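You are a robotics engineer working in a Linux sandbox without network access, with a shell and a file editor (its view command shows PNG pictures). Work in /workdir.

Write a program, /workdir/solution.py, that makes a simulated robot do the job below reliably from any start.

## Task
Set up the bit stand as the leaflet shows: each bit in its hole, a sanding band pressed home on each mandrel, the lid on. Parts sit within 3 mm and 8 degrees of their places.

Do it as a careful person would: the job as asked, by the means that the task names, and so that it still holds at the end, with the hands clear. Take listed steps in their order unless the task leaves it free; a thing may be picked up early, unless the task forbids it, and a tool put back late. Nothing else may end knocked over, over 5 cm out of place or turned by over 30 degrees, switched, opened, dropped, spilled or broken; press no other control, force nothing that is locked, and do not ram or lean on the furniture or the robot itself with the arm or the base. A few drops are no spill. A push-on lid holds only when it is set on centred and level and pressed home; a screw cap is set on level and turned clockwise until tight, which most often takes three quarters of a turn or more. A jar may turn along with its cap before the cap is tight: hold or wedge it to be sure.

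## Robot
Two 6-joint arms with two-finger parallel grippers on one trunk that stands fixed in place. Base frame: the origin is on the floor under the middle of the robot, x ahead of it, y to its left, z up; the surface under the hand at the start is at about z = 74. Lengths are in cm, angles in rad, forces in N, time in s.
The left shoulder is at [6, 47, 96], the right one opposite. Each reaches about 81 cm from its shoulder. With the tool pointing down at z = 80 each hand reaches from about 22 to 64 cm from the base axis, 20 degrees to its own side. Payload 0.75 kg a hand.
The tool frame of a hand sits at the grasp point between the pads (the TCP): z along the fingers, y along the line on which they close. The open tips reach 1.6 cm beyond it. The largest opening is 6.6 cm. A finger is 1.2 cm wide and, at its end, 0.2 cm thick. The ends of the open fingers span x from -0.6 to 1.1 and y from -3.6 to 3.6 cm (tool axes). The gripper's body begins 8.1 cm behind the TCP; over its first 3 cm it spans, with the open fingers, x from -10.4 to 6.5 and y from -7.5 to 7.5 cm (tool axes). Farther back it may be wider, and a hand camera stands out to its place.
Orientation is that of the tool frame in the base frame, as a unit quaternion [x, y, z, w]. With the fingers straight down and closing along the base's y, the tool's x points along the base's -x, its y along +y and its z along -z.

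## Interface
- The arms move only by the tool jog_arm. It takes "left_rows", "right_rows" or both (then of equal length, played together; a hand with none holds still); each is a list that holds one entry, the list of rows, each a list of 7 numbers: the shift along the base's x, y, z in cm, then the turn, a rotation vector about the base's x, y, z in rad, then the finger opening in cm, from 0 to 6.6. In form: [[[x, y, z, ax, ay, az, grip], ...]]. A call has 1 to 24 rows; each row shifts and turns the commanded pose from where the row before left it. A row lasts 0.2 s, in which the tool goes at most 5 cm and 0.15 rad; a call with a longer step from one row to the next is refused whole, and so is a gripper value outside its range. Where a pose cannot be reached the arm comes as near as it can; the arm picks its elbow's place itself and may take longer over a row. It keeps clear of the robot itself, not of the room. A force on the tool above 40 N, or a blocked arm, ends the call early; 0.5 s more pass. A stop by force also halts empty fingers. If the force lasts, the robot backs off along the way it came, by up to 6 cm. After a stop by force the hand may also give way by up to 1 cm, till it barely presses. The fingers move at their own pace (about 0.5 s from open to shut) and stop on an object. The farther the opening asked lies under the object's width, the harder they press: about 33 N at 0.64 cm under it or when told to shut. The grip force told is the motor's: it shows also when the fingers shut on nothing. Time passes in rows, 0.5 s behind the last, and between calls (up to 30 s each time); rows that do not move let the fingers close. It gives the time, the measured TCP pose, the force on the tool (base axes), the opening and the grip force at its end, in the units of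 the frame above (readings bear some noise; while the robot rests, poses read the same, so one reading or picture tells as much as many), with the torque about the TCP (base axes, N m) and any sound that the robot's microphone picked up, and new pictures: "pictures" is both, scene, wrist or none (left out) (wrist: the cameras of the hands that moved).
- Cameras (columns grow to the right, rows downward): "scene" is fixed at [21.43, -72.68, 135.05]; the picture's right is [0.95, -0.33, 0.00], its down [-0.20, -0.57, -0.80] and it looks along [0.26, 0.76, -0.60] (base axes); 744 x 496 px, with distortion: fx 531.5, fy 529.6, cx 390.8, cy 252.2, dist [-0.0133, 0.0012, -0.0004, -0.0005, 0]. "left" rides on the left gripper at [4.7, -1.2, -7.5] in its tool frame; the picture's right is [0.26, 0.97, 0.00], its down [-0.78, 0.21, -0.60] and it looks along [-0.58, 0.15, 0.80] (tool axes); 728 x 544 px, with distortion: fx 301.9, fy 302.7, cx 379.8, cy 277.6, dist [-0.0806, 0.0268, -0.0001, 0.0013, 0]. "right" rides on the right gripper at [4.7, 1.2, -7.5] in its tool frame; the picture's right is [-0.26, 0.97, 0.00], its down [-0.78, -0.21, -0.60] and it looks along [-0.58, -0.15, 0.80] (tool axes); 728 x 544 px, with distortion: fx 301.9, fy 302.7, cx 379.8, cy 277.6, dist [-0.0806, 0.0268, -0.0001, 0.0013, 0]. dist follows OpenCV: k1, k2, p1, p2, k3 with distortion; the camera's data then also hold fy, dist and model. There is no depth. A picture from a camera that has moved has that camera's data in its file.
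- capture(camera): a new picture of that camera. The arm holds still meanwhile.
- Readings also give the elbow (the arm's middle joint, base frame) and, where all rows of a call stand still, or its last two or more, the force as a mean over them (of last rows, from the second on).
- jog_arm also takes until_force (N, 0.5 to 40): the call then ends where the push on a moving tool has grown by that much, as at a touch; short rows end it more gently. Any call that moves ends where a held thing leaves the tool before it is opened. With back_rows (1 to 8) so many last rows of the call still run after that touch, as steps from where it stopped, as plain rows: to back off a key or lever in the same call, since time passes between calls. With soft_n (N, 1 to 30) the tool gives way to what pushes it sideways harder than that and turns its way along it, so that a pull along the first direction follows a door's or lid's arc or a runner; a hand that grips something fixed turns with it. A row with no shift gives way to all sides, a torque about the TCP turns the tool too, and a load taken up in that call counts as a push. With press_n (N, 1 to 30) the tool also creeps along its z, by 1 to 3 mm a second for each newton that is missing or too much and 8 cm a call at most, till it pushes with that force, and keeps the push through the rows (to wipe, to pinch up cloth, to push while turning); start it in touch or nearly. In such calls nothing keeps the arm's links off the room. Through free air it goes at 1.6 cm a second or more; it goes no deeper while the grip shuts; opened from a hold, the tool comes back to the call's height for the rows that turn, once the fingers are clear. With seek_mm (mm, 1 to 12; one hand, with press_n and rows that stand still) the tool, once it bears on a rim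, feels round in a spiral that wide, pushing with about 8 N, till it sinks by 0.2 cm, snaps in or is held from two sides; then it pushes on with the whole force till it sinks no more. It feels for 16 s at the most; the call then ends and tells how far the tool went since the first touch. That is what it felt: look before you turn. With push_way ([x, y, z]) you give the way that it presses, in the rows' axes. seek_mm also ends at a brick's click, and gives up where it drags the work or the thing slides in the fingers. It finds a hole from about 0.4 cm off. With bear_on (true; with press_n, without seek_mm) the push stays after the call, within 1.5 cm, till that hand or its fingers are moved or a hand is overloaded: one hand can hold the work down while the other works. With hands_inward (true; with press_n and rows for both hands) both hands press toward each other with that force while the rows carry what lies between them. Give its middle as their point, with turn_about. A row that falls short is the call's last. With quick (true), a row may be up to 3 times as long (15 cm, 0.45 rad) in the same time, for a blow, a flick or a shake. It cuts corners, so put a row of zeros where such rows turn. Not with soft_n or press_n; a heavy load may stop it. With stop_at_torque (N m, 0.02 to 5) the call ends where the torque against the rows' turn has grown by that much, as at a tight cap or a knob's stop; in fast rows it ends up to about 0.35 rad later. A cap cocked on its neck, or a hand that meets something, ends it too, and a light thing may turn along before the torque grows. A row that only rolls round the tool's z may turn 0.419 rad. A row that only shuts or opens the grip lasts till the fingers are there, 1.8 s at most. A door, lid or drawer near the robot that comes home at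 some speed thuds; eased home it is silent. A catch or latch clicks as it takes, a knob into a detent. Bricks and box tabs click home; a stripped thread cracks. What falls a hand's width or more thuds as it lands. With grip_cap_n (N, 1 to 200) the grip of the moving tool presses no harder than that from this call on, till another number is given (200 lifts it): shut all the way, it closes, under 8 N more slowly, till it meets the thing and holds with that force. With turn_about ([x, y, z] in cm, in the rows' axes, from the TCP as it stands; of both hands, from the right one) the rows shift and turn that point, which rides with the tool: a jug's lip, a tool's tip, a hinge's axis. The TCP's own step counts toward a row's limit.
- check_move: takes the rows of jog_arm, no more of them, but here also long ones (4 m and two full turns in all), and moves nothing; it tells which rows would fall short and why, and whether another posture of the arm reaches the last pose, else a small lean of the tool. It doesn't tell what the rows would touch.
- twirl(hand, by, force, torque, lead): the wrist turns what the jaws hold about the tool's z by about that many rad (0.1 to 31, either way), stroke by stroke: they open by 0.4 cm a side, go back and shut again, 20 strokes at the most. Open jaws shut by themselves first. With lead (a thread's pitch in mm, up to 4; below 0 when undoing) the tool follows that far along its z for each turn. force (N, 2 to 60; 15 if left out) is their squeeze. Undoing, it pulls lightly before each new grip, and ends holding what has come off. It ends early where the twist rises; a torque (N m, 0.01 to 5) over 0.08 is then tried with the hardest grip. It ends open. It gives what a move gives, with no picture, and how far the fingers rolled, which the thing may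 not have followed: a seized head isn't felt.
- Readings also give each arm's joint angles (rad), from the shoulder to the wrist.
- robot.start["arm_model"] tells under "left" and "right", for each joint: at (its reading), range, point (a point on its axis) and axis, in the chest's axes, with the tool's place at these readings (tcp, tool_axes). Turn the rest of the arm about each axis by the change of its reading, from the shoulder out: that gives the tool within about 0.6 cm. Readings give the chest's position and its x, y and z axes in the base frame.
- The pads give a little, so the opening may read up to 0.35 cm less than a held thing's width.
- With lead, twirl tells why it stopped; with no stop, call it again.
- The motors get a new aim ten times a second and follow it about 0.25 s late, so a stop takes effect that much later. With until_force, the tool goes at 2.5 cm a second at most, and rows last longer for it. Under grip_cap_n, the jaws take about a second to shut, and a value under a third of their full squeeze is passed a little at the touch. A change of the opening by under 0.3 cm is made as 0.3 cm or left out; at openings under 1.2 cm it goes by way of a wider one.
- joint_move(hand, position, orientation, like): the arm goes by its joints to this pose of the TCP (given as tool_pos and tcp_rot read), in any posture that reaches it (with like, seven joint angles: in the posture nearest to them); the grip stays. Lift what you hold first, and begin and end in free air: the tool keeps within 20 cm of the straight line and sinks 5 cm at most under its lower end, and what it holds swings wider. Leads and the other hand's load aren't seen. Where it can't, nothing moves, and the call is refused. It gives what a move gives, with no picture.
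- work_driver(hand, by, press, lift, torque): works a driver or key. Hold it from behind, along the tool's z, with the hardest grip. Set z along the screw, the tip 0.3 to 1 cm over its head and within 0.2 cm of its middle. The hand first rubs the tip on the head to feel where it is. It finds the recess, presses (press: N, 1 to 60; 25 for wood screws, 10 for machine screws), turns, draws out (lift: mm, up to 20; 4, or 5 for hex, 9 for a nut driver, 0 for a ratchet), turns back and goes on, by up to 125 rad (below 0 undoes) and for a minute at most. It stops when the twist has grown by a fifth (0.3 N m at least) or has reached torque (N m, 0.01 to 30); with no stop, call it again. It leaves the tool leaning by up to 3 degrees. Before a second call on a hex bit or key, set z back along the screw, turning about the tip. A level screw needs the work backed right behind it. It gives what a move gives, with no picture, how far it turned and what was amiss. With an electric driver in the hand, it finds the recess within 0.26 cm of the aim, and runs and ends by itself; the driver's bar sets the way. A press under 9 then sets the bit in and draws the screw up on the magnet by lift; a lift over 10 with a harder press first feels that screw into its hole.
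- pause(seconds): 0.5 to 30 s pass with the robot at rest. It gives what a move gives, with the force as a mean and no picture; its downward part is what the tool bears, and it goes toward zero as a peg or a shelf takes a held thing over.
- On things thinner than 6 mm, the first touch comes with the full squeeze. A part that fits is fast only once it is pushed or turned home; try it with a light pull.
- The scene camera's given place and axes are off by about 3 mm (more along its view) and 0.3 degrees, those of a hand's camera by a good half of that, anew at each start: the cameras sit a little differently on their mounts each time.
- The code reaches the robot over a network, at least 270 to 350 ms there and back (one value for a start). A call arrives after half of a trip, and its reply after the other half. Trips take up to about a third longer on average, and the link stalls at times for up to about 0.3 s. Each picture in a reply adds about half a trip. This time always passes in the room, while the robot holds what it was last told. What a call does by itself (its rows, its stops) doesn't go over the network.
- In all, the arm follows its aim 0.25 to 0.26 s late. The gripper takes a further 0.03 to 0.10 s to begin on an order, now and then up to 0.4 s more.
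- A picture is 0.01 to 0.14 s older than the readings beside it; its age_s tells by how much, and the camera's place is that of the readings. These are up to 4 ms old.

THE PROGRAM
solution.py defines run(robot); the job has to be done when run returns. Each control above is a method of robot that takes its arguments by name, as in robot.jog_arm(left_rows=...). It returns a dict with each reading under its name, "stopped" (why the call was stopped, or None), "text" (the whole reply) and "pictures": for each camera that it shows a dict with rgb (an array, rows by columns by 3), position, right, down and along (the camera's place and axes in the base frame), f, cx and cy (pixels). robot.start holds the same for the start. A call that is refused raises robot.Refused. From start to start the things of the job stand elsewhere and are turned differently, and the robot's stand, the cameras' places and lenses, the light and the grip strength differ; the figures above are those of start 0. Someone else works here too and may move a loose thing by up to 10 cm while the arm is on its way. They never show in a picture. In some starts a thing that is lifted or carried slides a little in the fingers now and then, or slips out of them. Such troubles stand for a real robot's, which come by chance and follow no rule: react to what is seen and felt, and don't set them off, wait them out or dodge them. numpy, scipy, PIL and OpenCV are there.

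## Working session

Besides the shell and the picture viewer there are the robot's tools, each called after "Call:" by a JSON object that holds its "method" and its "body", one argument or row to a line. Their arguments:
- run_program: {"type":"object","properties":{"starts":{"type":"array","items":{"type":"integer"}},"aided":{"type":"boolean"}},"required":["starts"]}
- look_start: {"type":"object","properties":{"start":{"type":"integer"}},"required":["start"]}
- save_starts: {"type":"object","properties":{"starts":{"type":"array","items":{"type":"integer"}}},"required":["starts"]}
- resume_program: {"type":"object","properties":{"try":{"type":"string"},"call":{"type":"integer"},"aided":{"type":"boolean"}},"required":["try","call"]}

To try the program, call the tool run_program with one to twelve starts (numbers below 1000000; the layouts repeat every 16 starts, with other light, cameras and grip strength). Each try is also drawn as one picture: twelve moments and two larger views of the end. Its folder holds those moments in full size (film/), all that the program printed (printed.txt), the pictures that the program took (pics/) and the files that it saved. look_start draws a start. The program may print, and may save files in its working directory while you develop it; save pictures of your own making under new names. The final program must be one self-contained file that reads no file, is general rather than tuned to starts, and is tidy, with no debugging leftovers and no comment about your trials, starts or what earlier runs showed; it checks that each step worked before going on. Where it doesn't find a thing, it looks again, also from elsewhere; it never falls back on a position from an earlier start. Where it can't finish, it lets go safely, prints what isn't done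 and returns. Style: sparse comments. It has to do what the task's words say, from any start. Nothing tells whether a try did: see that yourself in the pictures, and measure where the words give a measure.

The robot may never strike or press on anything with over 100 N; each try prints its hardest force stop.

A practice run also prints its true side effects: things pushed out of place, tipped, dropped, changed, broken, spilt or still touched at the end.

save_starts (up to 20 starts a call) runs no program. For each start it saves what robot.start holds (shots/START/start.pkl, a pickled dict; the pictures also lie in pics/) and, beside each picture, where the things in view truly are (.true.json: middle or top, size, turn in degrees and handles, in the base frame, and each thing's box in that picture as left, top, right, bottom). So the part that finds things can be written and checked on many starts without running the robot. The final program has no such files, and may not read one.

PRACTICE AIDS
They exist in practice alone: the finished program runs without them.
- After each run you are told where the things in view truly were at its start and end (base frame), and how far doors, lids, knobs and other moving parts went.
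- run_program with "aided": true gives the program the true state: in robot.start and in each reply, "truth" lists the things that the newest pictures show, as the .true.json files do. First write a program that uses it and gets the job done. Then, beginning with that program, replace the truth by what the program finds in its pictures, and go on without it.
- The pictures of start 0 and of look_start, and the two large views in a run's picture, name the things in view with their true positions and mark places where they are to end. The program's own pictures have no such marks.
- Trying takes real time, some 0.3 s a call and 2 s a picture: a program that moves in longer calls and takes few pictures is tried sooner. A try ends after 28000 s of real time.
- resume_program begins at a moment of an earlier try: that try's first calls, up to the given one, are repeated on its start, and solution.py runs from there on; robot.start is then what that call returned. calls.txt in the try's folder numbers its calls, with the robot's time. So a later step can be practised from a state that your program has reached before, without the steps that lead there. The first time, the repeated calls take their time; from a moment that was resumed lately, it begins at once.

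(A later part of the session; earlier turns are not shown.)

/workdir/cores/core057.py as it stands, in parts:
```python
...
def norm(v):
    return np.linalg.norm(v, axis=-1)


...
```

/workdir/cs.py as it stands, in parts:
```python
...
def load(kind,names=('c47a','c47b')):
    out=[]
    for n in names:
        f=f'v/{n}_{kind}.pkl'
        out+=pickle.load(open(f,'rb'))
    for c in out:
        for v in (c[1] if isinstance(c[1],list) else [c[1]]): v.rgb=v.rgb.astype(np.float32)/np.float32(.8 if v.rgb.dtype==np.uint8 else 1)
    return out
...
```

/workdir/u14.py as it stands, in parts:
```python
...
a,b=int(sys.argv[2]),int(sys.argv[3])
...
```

```bash
cd /workdir && grep -c ROCK runs/05[457]_start*/out.txt | grep -v ":0"; python - <<'EOF'
import cv2,glob,numpy as np
ims=[cv2.imread(glob.glob(f'/workdir/runs/057_start75/d{n:03d}_*')[0]) for n in (179,180,181,183)]
print([i.shape for i in ims])
cv2.imwrite('/workdir/v/a.png',np.vstack([np.hstack(ims[:2]),np.hstack(ims[2:])]))
EOF
cat u14.py; python u14.py 057_start75 1409 1445
```

```text
runs/054_start26/out.txt:1
runs/057_start75/out.txt:3
[(544, 728, 3), (544, 728, 3), (544, 728, 3), (544, 728, 3)]
import pickle,sys,numpy as np
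np.set_printoptions(precision=2,suppress=True,linewidth=200)
L=pickle.load(open(f'runs/{sys.argv[1]}/log.pkl','rb'))
a,b=int(sys.argv[2]),int(sys.argv[3])
for i in range(a,b):
    n,k,r,_=L[i]
    for side in ('left','right'):
        rows=k.get(side+'_rows')
        if not rows: continue
        rows=np.array(rows[0])
        print(i,side[0],len(rows),rows[:,:3].sum(0),rows[:,3:6].sum(0),'|',r[side+'_tool_pos'],np.delete(r[side+'_joint angles'],2).round(2),r[side+'_contact_force'],r[side+'_grip_width'],'PIC'*bool(k.get('pictures')),(r['stopped'] or '')[:30])
        extra=[l for l in r['text'].split('\n') if any(w in l for w in ('short','reach','clear','itself','posture'))]
        if extra: print('     ',extra)
1409 l 1 [0. 0. 0.] [0. 0. 0.] | [53.72, 30.85, 79.91] [ 0.3   0.56  1.73  0.15  0.51 -0.06] [-2.8, 1.0, 1.5] 1.99 PIC 
1410 l 3 [0. 0. 0.] [0. 0. 0.] | [53.76, 30.73, 79.9] [ 0.3   0.56  1.73  0.15  0.51 -0.05] [-8.4, 5.7, 0.7] 0.59  
1411 l 3 [0. 0. 0.] [0. 0. 0.] | [53.88, 30.75, 79.9] [ 0.3   0.56  1.73  0.14  0.51 -0.04] [-7.4, 7.0, 5.9] 0.61  
1412 l 3 [0. 0. 0.] [0. 0. 0.] | [53.75, 30.62, 79.81] [ 0.3   0.56  1.73  0.15  0.51 -0.04] [-1.0, -0.5, -0.5] 0.46  
1413 l 1 [ 0.49 -0.12  1.23] [-0.01 -0.02  0.  ] | [53.7, 30.69, 79.84] [ 0.3   0.56  1.72  0.13  0.52 -0.03] [0.6, 0.6, -2.6] 0.46  
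1414 l 1 [ 0.06 -0.02  0.21] [-0. -0.  0.] | [53.74, 30.67, 79.93] [ 0.3   0.56  1.72  0.13  0.52 -0.04] [-2.9, -0.2, -3.9] 0.46  
1415 l 1 [ 0.06 -0.02  0.21] [-0. -0.  0.] | [53.77, 30.67, 79.98] [ 0.3   0.56  1.72  0.14  0.52 -0.05] [0.4, -0.6, -2.3] 0.46  
1416 l 1 [ 0.06 -0.02  0.21] [-0. -0.  0.] | [53.8, 30.67, 80.03] [ 0.3   0.56  1.72  0.14  0.52 -0.04] [-2.7, 1.0, -3.9] 0.46  
1417 l 1 [ 0.06 -0.02  0.21] [-0. -0.  0.] | [53.91, 30.65, 80.26] [ 0.3   0.56  1.72  0.14  0.52 -0.04] [1.7, -0.8, -3.6] 0.46  
1418 l 1 [-0.11 -0.04  0.35] [0. 0. 0.] | [54.08, 30.62, 80.87] [ 0.3   0.54  1.72  0.14  0.52 -0.04] [1.4, -1.4, -4.0] 0.46  
1419 l 1 [0 0 0] [0 0 0] | [54.09, 30.61, 80.9] [ 0.3   0.54  1.72  0.14  0.52 -0.04] [1.4, -1.0, -4.7] 0.46 PIC 
1420 l 20 [0. 0. 0.] [0.   0.   0.01] | [54.58, 30.36, 82.16] [ 0.3   0.52  1.71  0.13  0.53 -0.03] [1.6, -0.7, 1.5] 0.46  
1421 l 1 [0 0 0] [0 0 0] | [54.56, 30.36, 82.14] [ 0.3   0.52  1.71  0.13  0.53 -0.03] [2.8, -0.4, 0.6] 0.46 PIC 
1422 l 20 [0. 0. 0.] [0.   0.   0.01] | [54.58, 30.3, 82.3] [ 0.3   0.52  1.71  0.14  0.52 -0.04] [1.9, 0.6, 2.4] 0.46  
1423 l 1 [0 0 0] [0 0 0] | [54.57, 30.3, 82.28] [ 0.3   0.52  1.71  0.14  0.52 -0.04] [-0.4, -0.5, 1.0] 0.46 PIC 
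1424 l 20 [0. 0. 0.] [0.   0.   0.01] | [54.54, 30.42, 82.22] [ 0.3   0.52  1.71  0.13  0.53 -0.04] [1.3, -1.5, 1.1] 0.46  
1425 l 1 [0 0 0] [0 0 0] | [54.52, 30.42, 82.21] [ 0.3   0.52  1.71  0.13  0.53 -0.04] [1.6, -0.6, 1.7] 0.46 PIC 
1426 l 1 [-0.3  -0.03 -0.3 ] [0. 0. 0.] | [54.27, 30.51, 81.89] [ 0.3   0.52  1.73  0.13  0.51 -0.04] [2.9, -0.6, 0.1] 0.46  
1427 l 1 [-0.25  0.06 -0.3 ] [0. 0. 0.] | [53.99, 30.51, 81.55] [ 0.3   0.52  1.74  0.14  0.5  -0.04] [2.7, -1.8, 1.0] 0.46  
1428 l 1 [-0.12  0.18 -0.3 ] [0. 0. 0.] | [53.94, 30.49, 81.44] [ 0.3   0.52  1.75  0.14  0.49 -0.05] [2.9, -0.9, 2.6] 0.46  
1429 l 1 [-0.12  0.1  -0.15] [0. 0. 0.] | [53.7, 30.58, 81.16] [ 0.3   0.52  1.76  0.14  0.48 -0.05] [2.0, -0.9, 3.4] 0.46  
1430 l 1 [-0.    0.05 -0.15] [0. 0. 0.] | [53.72, 30.58, 81.16] [ 0.3   0.52  1.76  0.15  0.48 -0.05] [1.8, -0.9, 3.7] 0.46  
1431 l 1 [-0.01  0.06 -0.15] [0. 0. 0.] | [53.76, 30.61, 81.15] [ 0.3   0.52  1.76  0.15  0.47 -0.06] [2.0, -1.0, 5.6] 0.46  
1432 l 1 [-0.03  0.05 -0.15] [0. 0. 0.] | [53.8, 30.62, 81.15] [ 0.3   0.52  1.76  0.15  0.47 -0.06] [2.6, -1.4, 5.6] 0.46  
1433 l 1 [-0.05  0.05 -0.15] [0. 0. 0.] | [53.84, 30.6, 81.12] [ 0.3   0.52  1.76  0.15  0.46 -0.07] [1.1, -0.4, 5.6] 0.46  
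1434 l 1 [-0.07  0.06 -0.15] [0. 0. 0.] | [53.88, 30.61, 81.11] [ 0.3   0.52  1.76  0.16  0.46 -0.07] [1.6, -1.1, 7.6] 0.46  
1435 l 3 [0. 0. 0.] [0. 0. 0.] | [53.6, 30.76, 80.83] [ 0.3   0.52  1.77  0.16  0.46 -0.07] [1.5, -1.3, 1.5] 1.56  
1436 l 1 [ 0.51 -0.13  1.25] [-0.01 -0.02  0.  ] | [53.59, 30.89, 80.79] [ 0.3   0.52  1.77  0.15  0.46 -0.06] [0.4, 0.4, -1.1] 1.56  
1437 l 1 [ 0.06 -0.02  0.2 ] [-0. -0.  0.] | [53.65, 30.9, 80.84] [ 0.3   0.52  1.77  0.15  0.46 -0.06] [-1.6, -0.2, -2.4] 1.56  
1438 l 1 [ 0.05 -0.02  0.2 ] [-0. -0.  0.] | [53.68, 30.85, 80.88] [ 0.3   0.52  1.77  0.16  0.46 -0.07] [1.6, -0.6, -1.6] 1.56  
1439 l 2 [-0.05 -0.06  0.5 ] [0. 0. 0.] | [53.71, 30.87, 81.31] [ 0.3   0.51  1.77  0.15  0.47 -0.07] [1.5, -0.6, -4.2] 1.56  
1440 l 2 [-0.08 -0.08  0.5 ] [0. 0. 0.] | [53.67, 30.9, 81.79] [ 0.3   0.5   1.77  0.15  0.48 -0.06] [1.3, -0.5, -4.9] 1.56  
1441 l 2 [-0.06 -0.11  0.5 ] [0. 0. 0.] | [53.59, 30.8, 82.17] [ 0.3   0.49  1.77  0.14  0.49 -0.05] [-0.2, 0.8, -4.2] 1.56  
1442 l 4 [-0.02 -0.07  1.5 ] [0. 0. 0.] | [53.51, 30.72, 83.66] [ 0.3   0.46  1.76  0.13  0.53 -0.04] [0.3, 0.8, -3.4] 1.56  
1443 l 1 [ 0.46 -0.11  1.35] [-0.01 -0.02  0.  ] | [54.01, 30.63, 85.06] [ 0.3   0.44  1.74  0.12  0.55 -0.03] [0.8, -0.1, -3.9] 1.56  
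1444 l 2 [-0.3   0.05  0.5 ] [0. 0. 0.] | [54.01, 30.63, 85.82] [ 0.3   0.42  1.74  0.12  0.56 -0.02] [2.8, -1.3, -3.6] 1.56  
```

View /workdir/v/a.png

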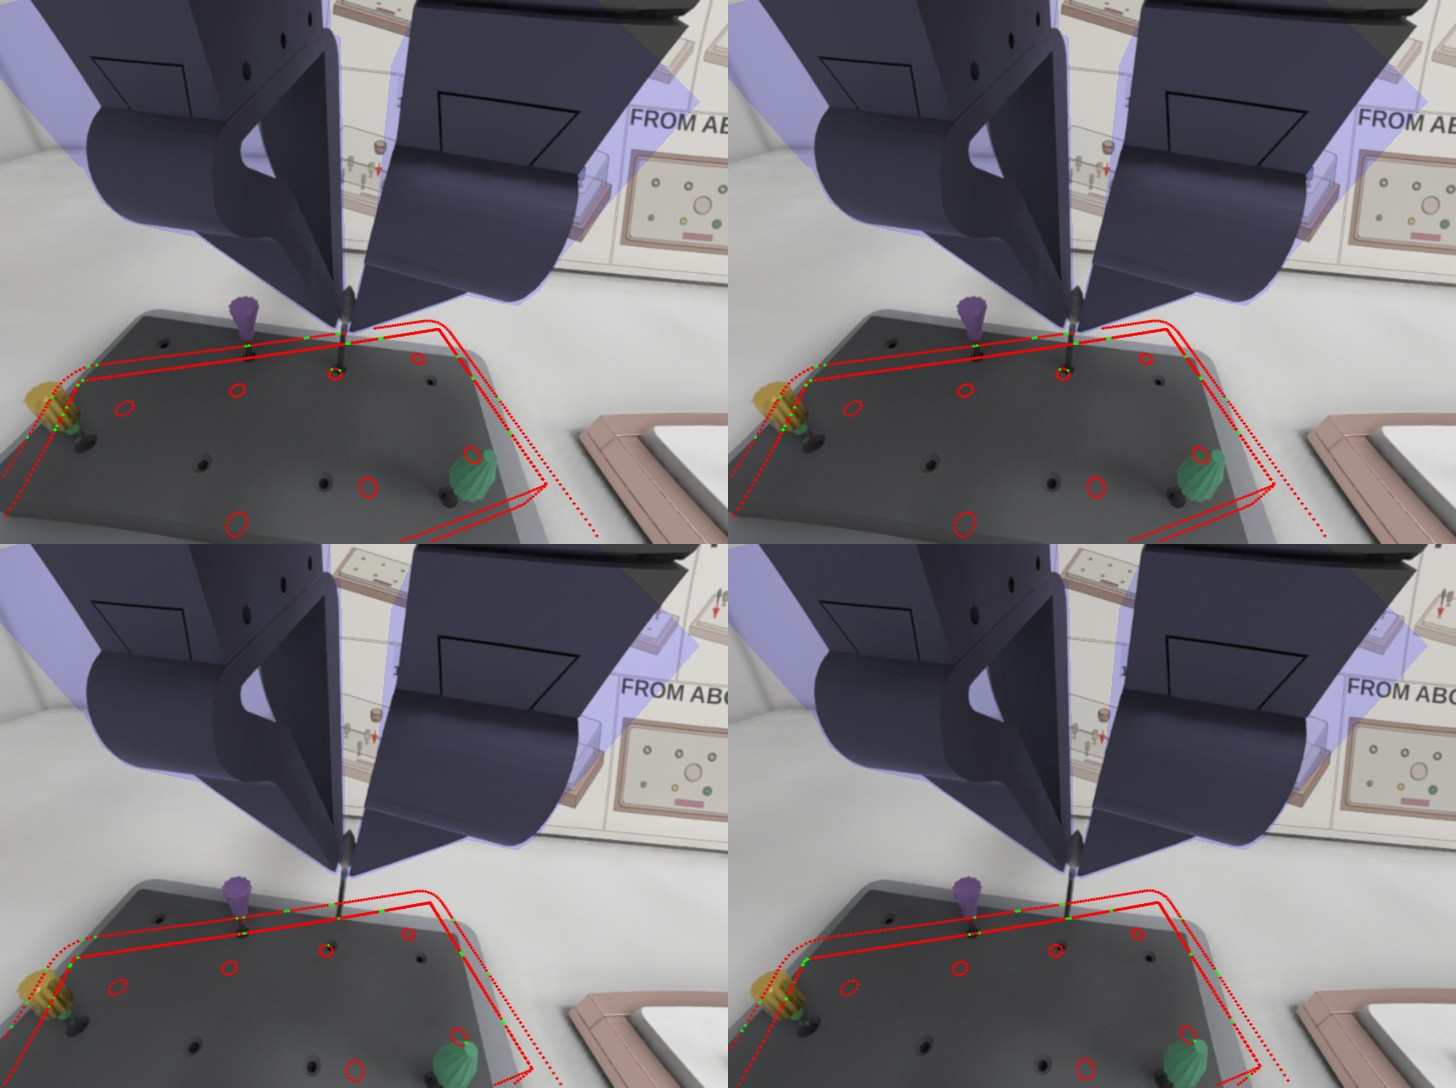

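```bash
cd /workdir && cat > u31.py <<'EOF'
import pickle,glob,sys,numpy as np
from scipy.spatial.transform import Rotation
np.set_printoptions(precision=1,suppress=True,linewidth=200)
A=[]
for d in sorted(glob.glob('runs/05[457]_start*')):
    try: L=pickle.load(open(d+'/log.pkl','rb'))
    except Exception: continue
    T=None
    for k,(n,kw,r,*_) in enumerate(L):
        if r.get('truth') and kw and kw.get('pictures'): T=r['truth']
        if kw and kw.get('grip_cap_n')==200 and 'left_rows' in kw and r['left_tool_pos'][1]>17 and 78.5<r['left_tool_pos'][2]<81.5:
            w=[L[j][2]['left_grip_width'] for j in (k-2,k-1,k)]
            f=[np.linalg.norm(np.array(L[j][2]['left_contact_force'])-L[k-3][2]['left_contact_force']) for j in (k-2,k-1,k)]
            tip=np.array(r['left_tool_pos'])+Rotation.from_quat(r['left_tcp_rot']).apply([.35,0,1.55])
            th=min(T,key=lambda t:np.linalg.norm(np.array(t['centre'])-tip))
            b0=[t for t in T if t['name']=='bit board']
            T2=next(x[2]['truth'] for x in L[k:] if x[1].get('pictures')); b1=[t for t in T2 if t['name']=='bit board']
            dy=(b1[0]['yaw']-b0[0]['yaw'],np.linalg.norm(np.array(b1[0]['centre'])-b0[0]['centre']),b1[0]['tilt']) if b0 and b1 else (0,0,0)
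            A.append((d[5:],k,th['name'][:14],w,f,dy))
import collections
for name in sorted({a[2] for a in A}):
    B=[a for a in A if a[2]==name]; W=np.array([a[3] for a in B]); print(name,len(B),'w1',np.percentile(W[:,1],[0,10,50,90,100]).tolist(),'w2',np.percentile(W[:,2],[0,50,100]).tolist())
print('force',np.percentile([max(a[4]) for a in A],[50,90,99]))
for a in A:
    if abs(a[5][0])>2 or a[5][1]>0.4 or a[5][2]>1 or max(a[4])>6: print(a[:4],np.array(a[4]),np.array(a[5]))
EOF
python u31.py
```

```text
band mandrel 117 w1 [0.46, 0.48, 0.49, 0.51, 0.56] w2 [0.43, 0.46, 0.52]
carbide barrel 29 w1 [0.53, 0.538, 0.55, 0.57, 0.57] w2 [0.49, 0.52, 0.55]
ceramic flame  29 w1 [0.46, 0.48, 0.49, 0.512, 0.61] w2 [0.42, 0.46, 0.5]
force [2.8 4.2 6.7]
('054_start38', 1759, 'carbide barrel', [0.54, 0.54, 0.51]) [1.2 1.6 0.9] [-3.   0.3  0. ]
('055_start50', 109, 'band mandrel', [0.52, 0.52, 0.48]) [7.3 6.4 5.8] [0. 0. 0.]
('055_start50', 227, 'band mandrel', [0.52, 0.52, 0.48]) [5.2 4.9 6.5] [0. 0. 0.]
('055_start58', 258, 'band mandrel', [0.5, 0.5, 0.45]) [0.7 1.5 1. ] [2.  0.5 0. ]
('057_start75', 186, 'band mandrel', [0.49, 0.49, 0.46]) [1.2 1.  1.4] [-1.   0.4  0. ]
('057_start75', 1412, 'ceramic flame ', [0.59, 0.61, 0.46]) [7.4 8.7 3.1] [-21.   1.   0.]
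```

```bash
cd /workdir && ls && wc -l solution.py core.py src/*.py && diff solution.py core.py
```

```text
__pycache__
build.py
core.py
core_new.py
cores
cs.py
data.py
dbg.py
dev.py
dump.py
dv.py
e1.py
e2.py
e3.py
e4.py
e5.py
e6.py
e7.py
e8.py
e9.py
ed.py
exp1.py
exp10.py
exp11.py
exp12.py
exp13.py
exp14.py
exp15.py
exp16.py
exp17.py
exp18.py
exp19.py
exp2.py
exp20.py
exp21.py
exp22.py
exp23.py
exp24.py
exp25.py
exp3.py
exp4.py
exp5.py
exp6.py
exp7.py
exp8.py
exp9.py
geo.py
kin.py
mont.py
old
p1.py
p2.py
pick.py
pics
plot.py
pnp.pkl
replay.py
rr.py
runs
shots
show.py
sm.sh
solution.py
src
start0
sv.py
t1.py
t10.py
t11.py
t12.py
t13.py
t14.py
t15.py
t16.py
t2.py
t20.py
t21.py
t22.py
t23.py
t24.py
t25.py
t26.py
t27.py
t28.py
t29.py
t3.py
t30.py
t31.py
t32.py
t33.py
t34.py
t35.py
t36.py
t37.py
t38.py
t39.py
t4.py
t40.py
t41.py
t42.py
t43.py
t44.py
t45.py
t46.py
t47.py
t48.py
t49.py
t5.py
t50.py
t51.py
t52.py
t53.py
t54.py
t55.py
t56.py
t57.py
t58.py
t59.py
t6.py
t60.py
t61.py
t62.py
t63.py
t64.py
t65.py
t66.py
t67.py
t68.py
t69.py
t7.py
t70.py
t71.py
t72.py
t73.py
t74.py
t75.py
t76.py
t77.py
t8.py
t9.py
u1.py
u10.py
u11.py
u12.py
u13.py
u14.py
u15.py
u16.py
u17.py
u18.py
u19.py
u2.py
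u20.py
u21.py
u22.py
u23.py
u24.py
u25.py
u26.py
u27.py
u28.py
u29.py
u3.py
u30.py
u31.py
u4.py
u5.py
u6.py
u7.py
u8.py
u9.py
v
vis.py
wrapper.py
zoom.py
  2195 solution.py
  2200 core.py
    89 src/a_geometry.py
   136 src/b_shapes.py
   165 src/c_view.py
   259 src/d_arm.py
   220 src/e_world.py
   219 src/f_find.py
   366 src/g_scene.py
   529 src/h_handling.py
   217 src/i_job.py
  6595 total
800,801c800,806
<     def good(self):
<         return self.score > (0.47 if self.thing.kind == 'base' else 0.42) and self.count > 60
---
>     def good(self, settled=False):
>         """Where the thing's place is settled, the sight has to be the plainer the farther it lies from there."""
>         enough = 0.47 if self.thing.kind == 'base' else 0.42
>         if settled:
>             t, R = self.thing.pose()
>             enough = 0.36 + 0.2 * norm(slab(5, 1.7, [DECK]) @ (self.R - R).T + self.t - t).max()
>         return self.score > enough and self.count > 60
1228c1233
<         if not sight.good():
---
>         if not sight.good(thing is self.base and not learn):
```

```bash
cd /workdir && grep -n "def \|^class " core.py
```

```text
19:def norm(v):
23:def unit(v):
27:def turn(v):
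31:def rotvec(R):
35:def rz(a):
40:def ry(a):
45:def wrap(a, period=2 * np.pi):
49:def bearing(v):
53:def swing(a, b):
61:def stance(azimuth, tilt, over=False):
67:def crosses(eye, points, planes):
74:def ring(r, z, at=(0, 0), n=16):
79:def slab(a, b, heights, corner=0.01, at=(0, 0)):
86:def lathe(*profile):
92:class Shape:
95:    def __init__(self, pieces):
102:def hue(*rgb):
143:def bit_shape(kind, sunk):
148:def band_shape(colour):
153:def bore(at, eye):
162:def base_shape(eye):
173:def board_shape():
178:def tray_shape():
183:def lid_shape():
189:def finger_pieces(opening):
197:def box(x, y, z):
205:def hand_shape(opening):
210:def hand_cloud(opening):
228:class View:
229:    def __init__(self, pic, R, o, gain=1.0):
238:    def tints(self):
242:    def pix(self, X):
251:    def rays(self, uv):
256:    def on_plane(self, uv, z):
260:    def sample(self, uv, image=None):
268:    def sees(self, uv):
274:    def cover(self, shape, V, grow=2, mask=None):
285:    def masked(self, things):
292:    def outline(self, shape, V, step=3.0):
330:    def contrast(self, p, n, w):
337:    def edges(self, p, n, w, reach):
348:    def match(self, shape, V, reach, step=1.5):
361:def fit(views, shape, place, sigma, x=None, reaches=(4, 3, 2, 1.5), step=3.0):
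393:class Trouble(Exception):
397:class Blocked(Trouble):
410:class Arm:
413:    def __init__(self, link, side):
431:    def read(self, name):
434:    def width(self):
437:    def joints(self):
440:    def forward(self, q):
452:    def inverse(self, p, R):
461:    def ease(self, p, R):
466:    def heading(self, point):
469:    def pose(self):
474:    def point(self, local):
478:    def command(self, p, R):
483:    def send(self, rows, **options):
499:    def lag(self):
502:    def rows_through(self, poses):
511:    def rows_along(self, *moves, step=0.5):
518:    def shift(self, *moves, step=0.5, **options):
521:    def lift(self, height, step=0.5):
532:    def climb(self, goal, step=0.5):
540:    def swivel(self, S, about, shift=0.0):
544:    def sink(self, local, goal, force=5.0, step=0.15, patience=0, steer=None):
565:    def centre(self, local, goal):
573:    def rock(self, local):
579:    def press(self, local, force):
596:    def rise(self, height):
602:    def tare(self):
605:    def push(self):
608:    def set_grip(self, opening, **options):
613:    def camera(self, p, R):
616:    def seat_camera(self, picture):
631:class Link:
634:    def __init__(self, robot):
637:    def jog(self, **arguments):
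645:    def pictures(self, arms):
652:class Thing:
655:    def __init__(self, kind, t, R=np.eye(3), carrier=None, colour=None):
661:    def __str__(self):
664:    def pose(self):
670:    def put(self, t, R, carrier):
674:    def plant(self, holder, hole):
680:    def on(self, kind):
683:    def flip(self):
686:    def at(self, *local):
690:    def axis(self):
693:    def stands(self):
696:    def yaw(self):
699:    def shape(self, eye):
706:    def model(self, eye=1e3 * UP):
711:    def blocks(self):
719:    def refine(self, views, sigma, pivot, frame=np.eye(3), reaches=(4, 3, 2, 1.5)):
729:    def middle(self):
732:    def move_over(self, point):
735:    def follow(self, view, reach):
739:    def offset(self, view, sigma):
749:    def trace(self, view, spread, reaches=(8, 6, 4, 3, 2, 1.5)):
759:    def exposure(self, view):
770:class Sight:
773:    def __init__(self, view, thing, search, sigma):
787:    def descend(self, view, t, R, search, sigma):
800:    def good(self, settled=False):
809:class Calibration:
814:    def __init__(self, arms):
817:    def add(self, arm, sight):
832:    def improve(self, robust):
836:        def term(columns, J, miss, noise, tail):
878:def beyond_wall(points):
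883:def top_view(view, z):
891:def find_flat(view, kind):
924:def label_shown(view, t, R):
935:def pegs_shown(view, t, R):
945:def tint_gap(a, b):
949:def tinted(view, name):
955:def patches(view, name):
965:def overlap(view, shape, V, patch):
971:def colour_match(view, band, middles, axes):
987:def lying_bit(kind, middle, yaw, carrier=None):
994:def bit_marks(view, kind, count=8):
1008:    def zone(V):
1011:    def mean(image, where):
1027:def likeness(view, bit):
1043:def fit_knob(view, t, sigma):
1049:def spot_knob(view, locate):
1061:def lid_yaw(view, t):
1076:def name_bits(views, board):
1098:class Scene:
1099:    def __init__(self, robot):
1108:    def other(self, arm):
1111:    def whim(self):
1115:    def blocks(self, without=()):
1121:    def gaps(points, blocks):
1129:    def margin(self, points):
1136:    def room(self, p, R, opening, blocks):
1147:    def cloud(arm, p, R):
1155:    def park(self, arm, polite=False):
1158:    def travel(self, arm, p, R, polite=True):
1200:    def look(self, *arms):
1213:    def peer(view, arm):
1220:    def clear_of(self, view, thing):
1228:    def register(self, view, thing, search=0, learn=False):
1244:    def align(view, thing, sigma):
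1250:    def viewpoints(self, arm, target, distances, over=(False,)):
1259:    def vantage(self, arm, target, merit, distances=(22, 26), over=(False,), avoid=None):
1271:    def view_from(self, arm, target, distances, aside, slant):
1275:    def view_from_above(self, arm, target, distances=(24, 28), aside=0.0):
1279:    def identify(self, view, kind):
1289:    def find(self, kind, arm, places):
1305:    def refind(self, thing, arm):
1308:    def ground(self, view, uv, height):
1318:    def spot_band(self, view, colour):
1339:    def spot_bit(self, view, kind):
1353:    def spot_lid(self, view):
1354:        def locate(middle):
1366:    def spot(self, view, name):
1369:    def nearest(self, point):
1372:    def search(self, names, first=(), barren=()):
1393:    def study(self, name):
1419:    def survey(self):
1440:    def calibrate(self):
1464:def foot_first(thing, t, R):
1471:class Grasp:
1474:    def __init__(self, arm, thing, R, height, on_tool, opening, cost, skew=0.0):
1479:    def R(self):
1483:    def point(self):
1486:    def p(self):
1489:    def in_hand(self):
1494:class Planner(Scene):
1495:    def grasps(self, arm, thing):
1519:    def placings(self, arm, thing, t, R, goal, spare):
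1532:    def best_placing(self, arm, thing, t, R, goal, blocks, spare=0):
1544:    def feasible(self, thing, arms):
1551:    def plan(self, thing, goal, without=()):
1565:    def stagings(self, arm, thing, t, R, up):
1588:    def best_staging(self, arm, thing, t, R, up, goal, without):
1599:    def choose(self, thing, goal, without):
1613:class Handler(Planner):
1614:    def sight_before_grasp(self, grasp, first):
1648:    def settle(self, grasp):
1661:    def straddle(self, grasp):
1674:    def approach(self, grasp):
1691:    def pick(self, grasp):
1712:    def draw_out(self, arm, before):
1732:    def work_loose(self, arm, holder, goal):
1746:    def has_risen(self, mandrel, watcher, height, band):
1757:    def check_hold(arm):
1761:    def release(self, arm):
1765:    def set_aside(self, arm, goal, without):
1780:    def watch(self, arm, point):
1786:        def merit(p, S, ray, distance):
1793:    def measure_band(arm, views):
1808:    def measure_bit(arm, views):
1825:    def both_views(self, arm, search):
1834:    def inspect(self, arm, search=0, mandrel=None):
1855:    def carry(self, arm, goal, over, without=()):
1862:    def line_up(self, arm, goal, mandrel=None):
1879:    def insert(self, arm, hole):
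1901:    def sleeve(self, arm, mandrel):
1920:    def measure_lid(self, arm, search=0):
1926:    def squaring(self, lid):
1931:    def cover(self, arm):
1955:    def press_band(self, band):
1990:class Job(Handler):
1991:    def __init__(self, robot):
1995:    def source(self, name):
2004:    def fetch(self, thing, goal, without=()):
2019:    def shown(self, thing, view):
2033:    def confirm(self, thing, holder=None):
2050:    def mislay(self, thing):
2057:    def expect(self, thing):
2062:    def find_standing(self, bit):
2075:    def put_bit(self, kind, hole):
2083:    def put_band(self, colour, hole):
2106:    def put_lid(self):
2112:    def do(self, step):
2120:    def advance(self):
2134:    def recover(self):
2160:    def attempt(self, action):
2172:    def work(self):
2179:    def leave(self):
2192:def run(robot):
```

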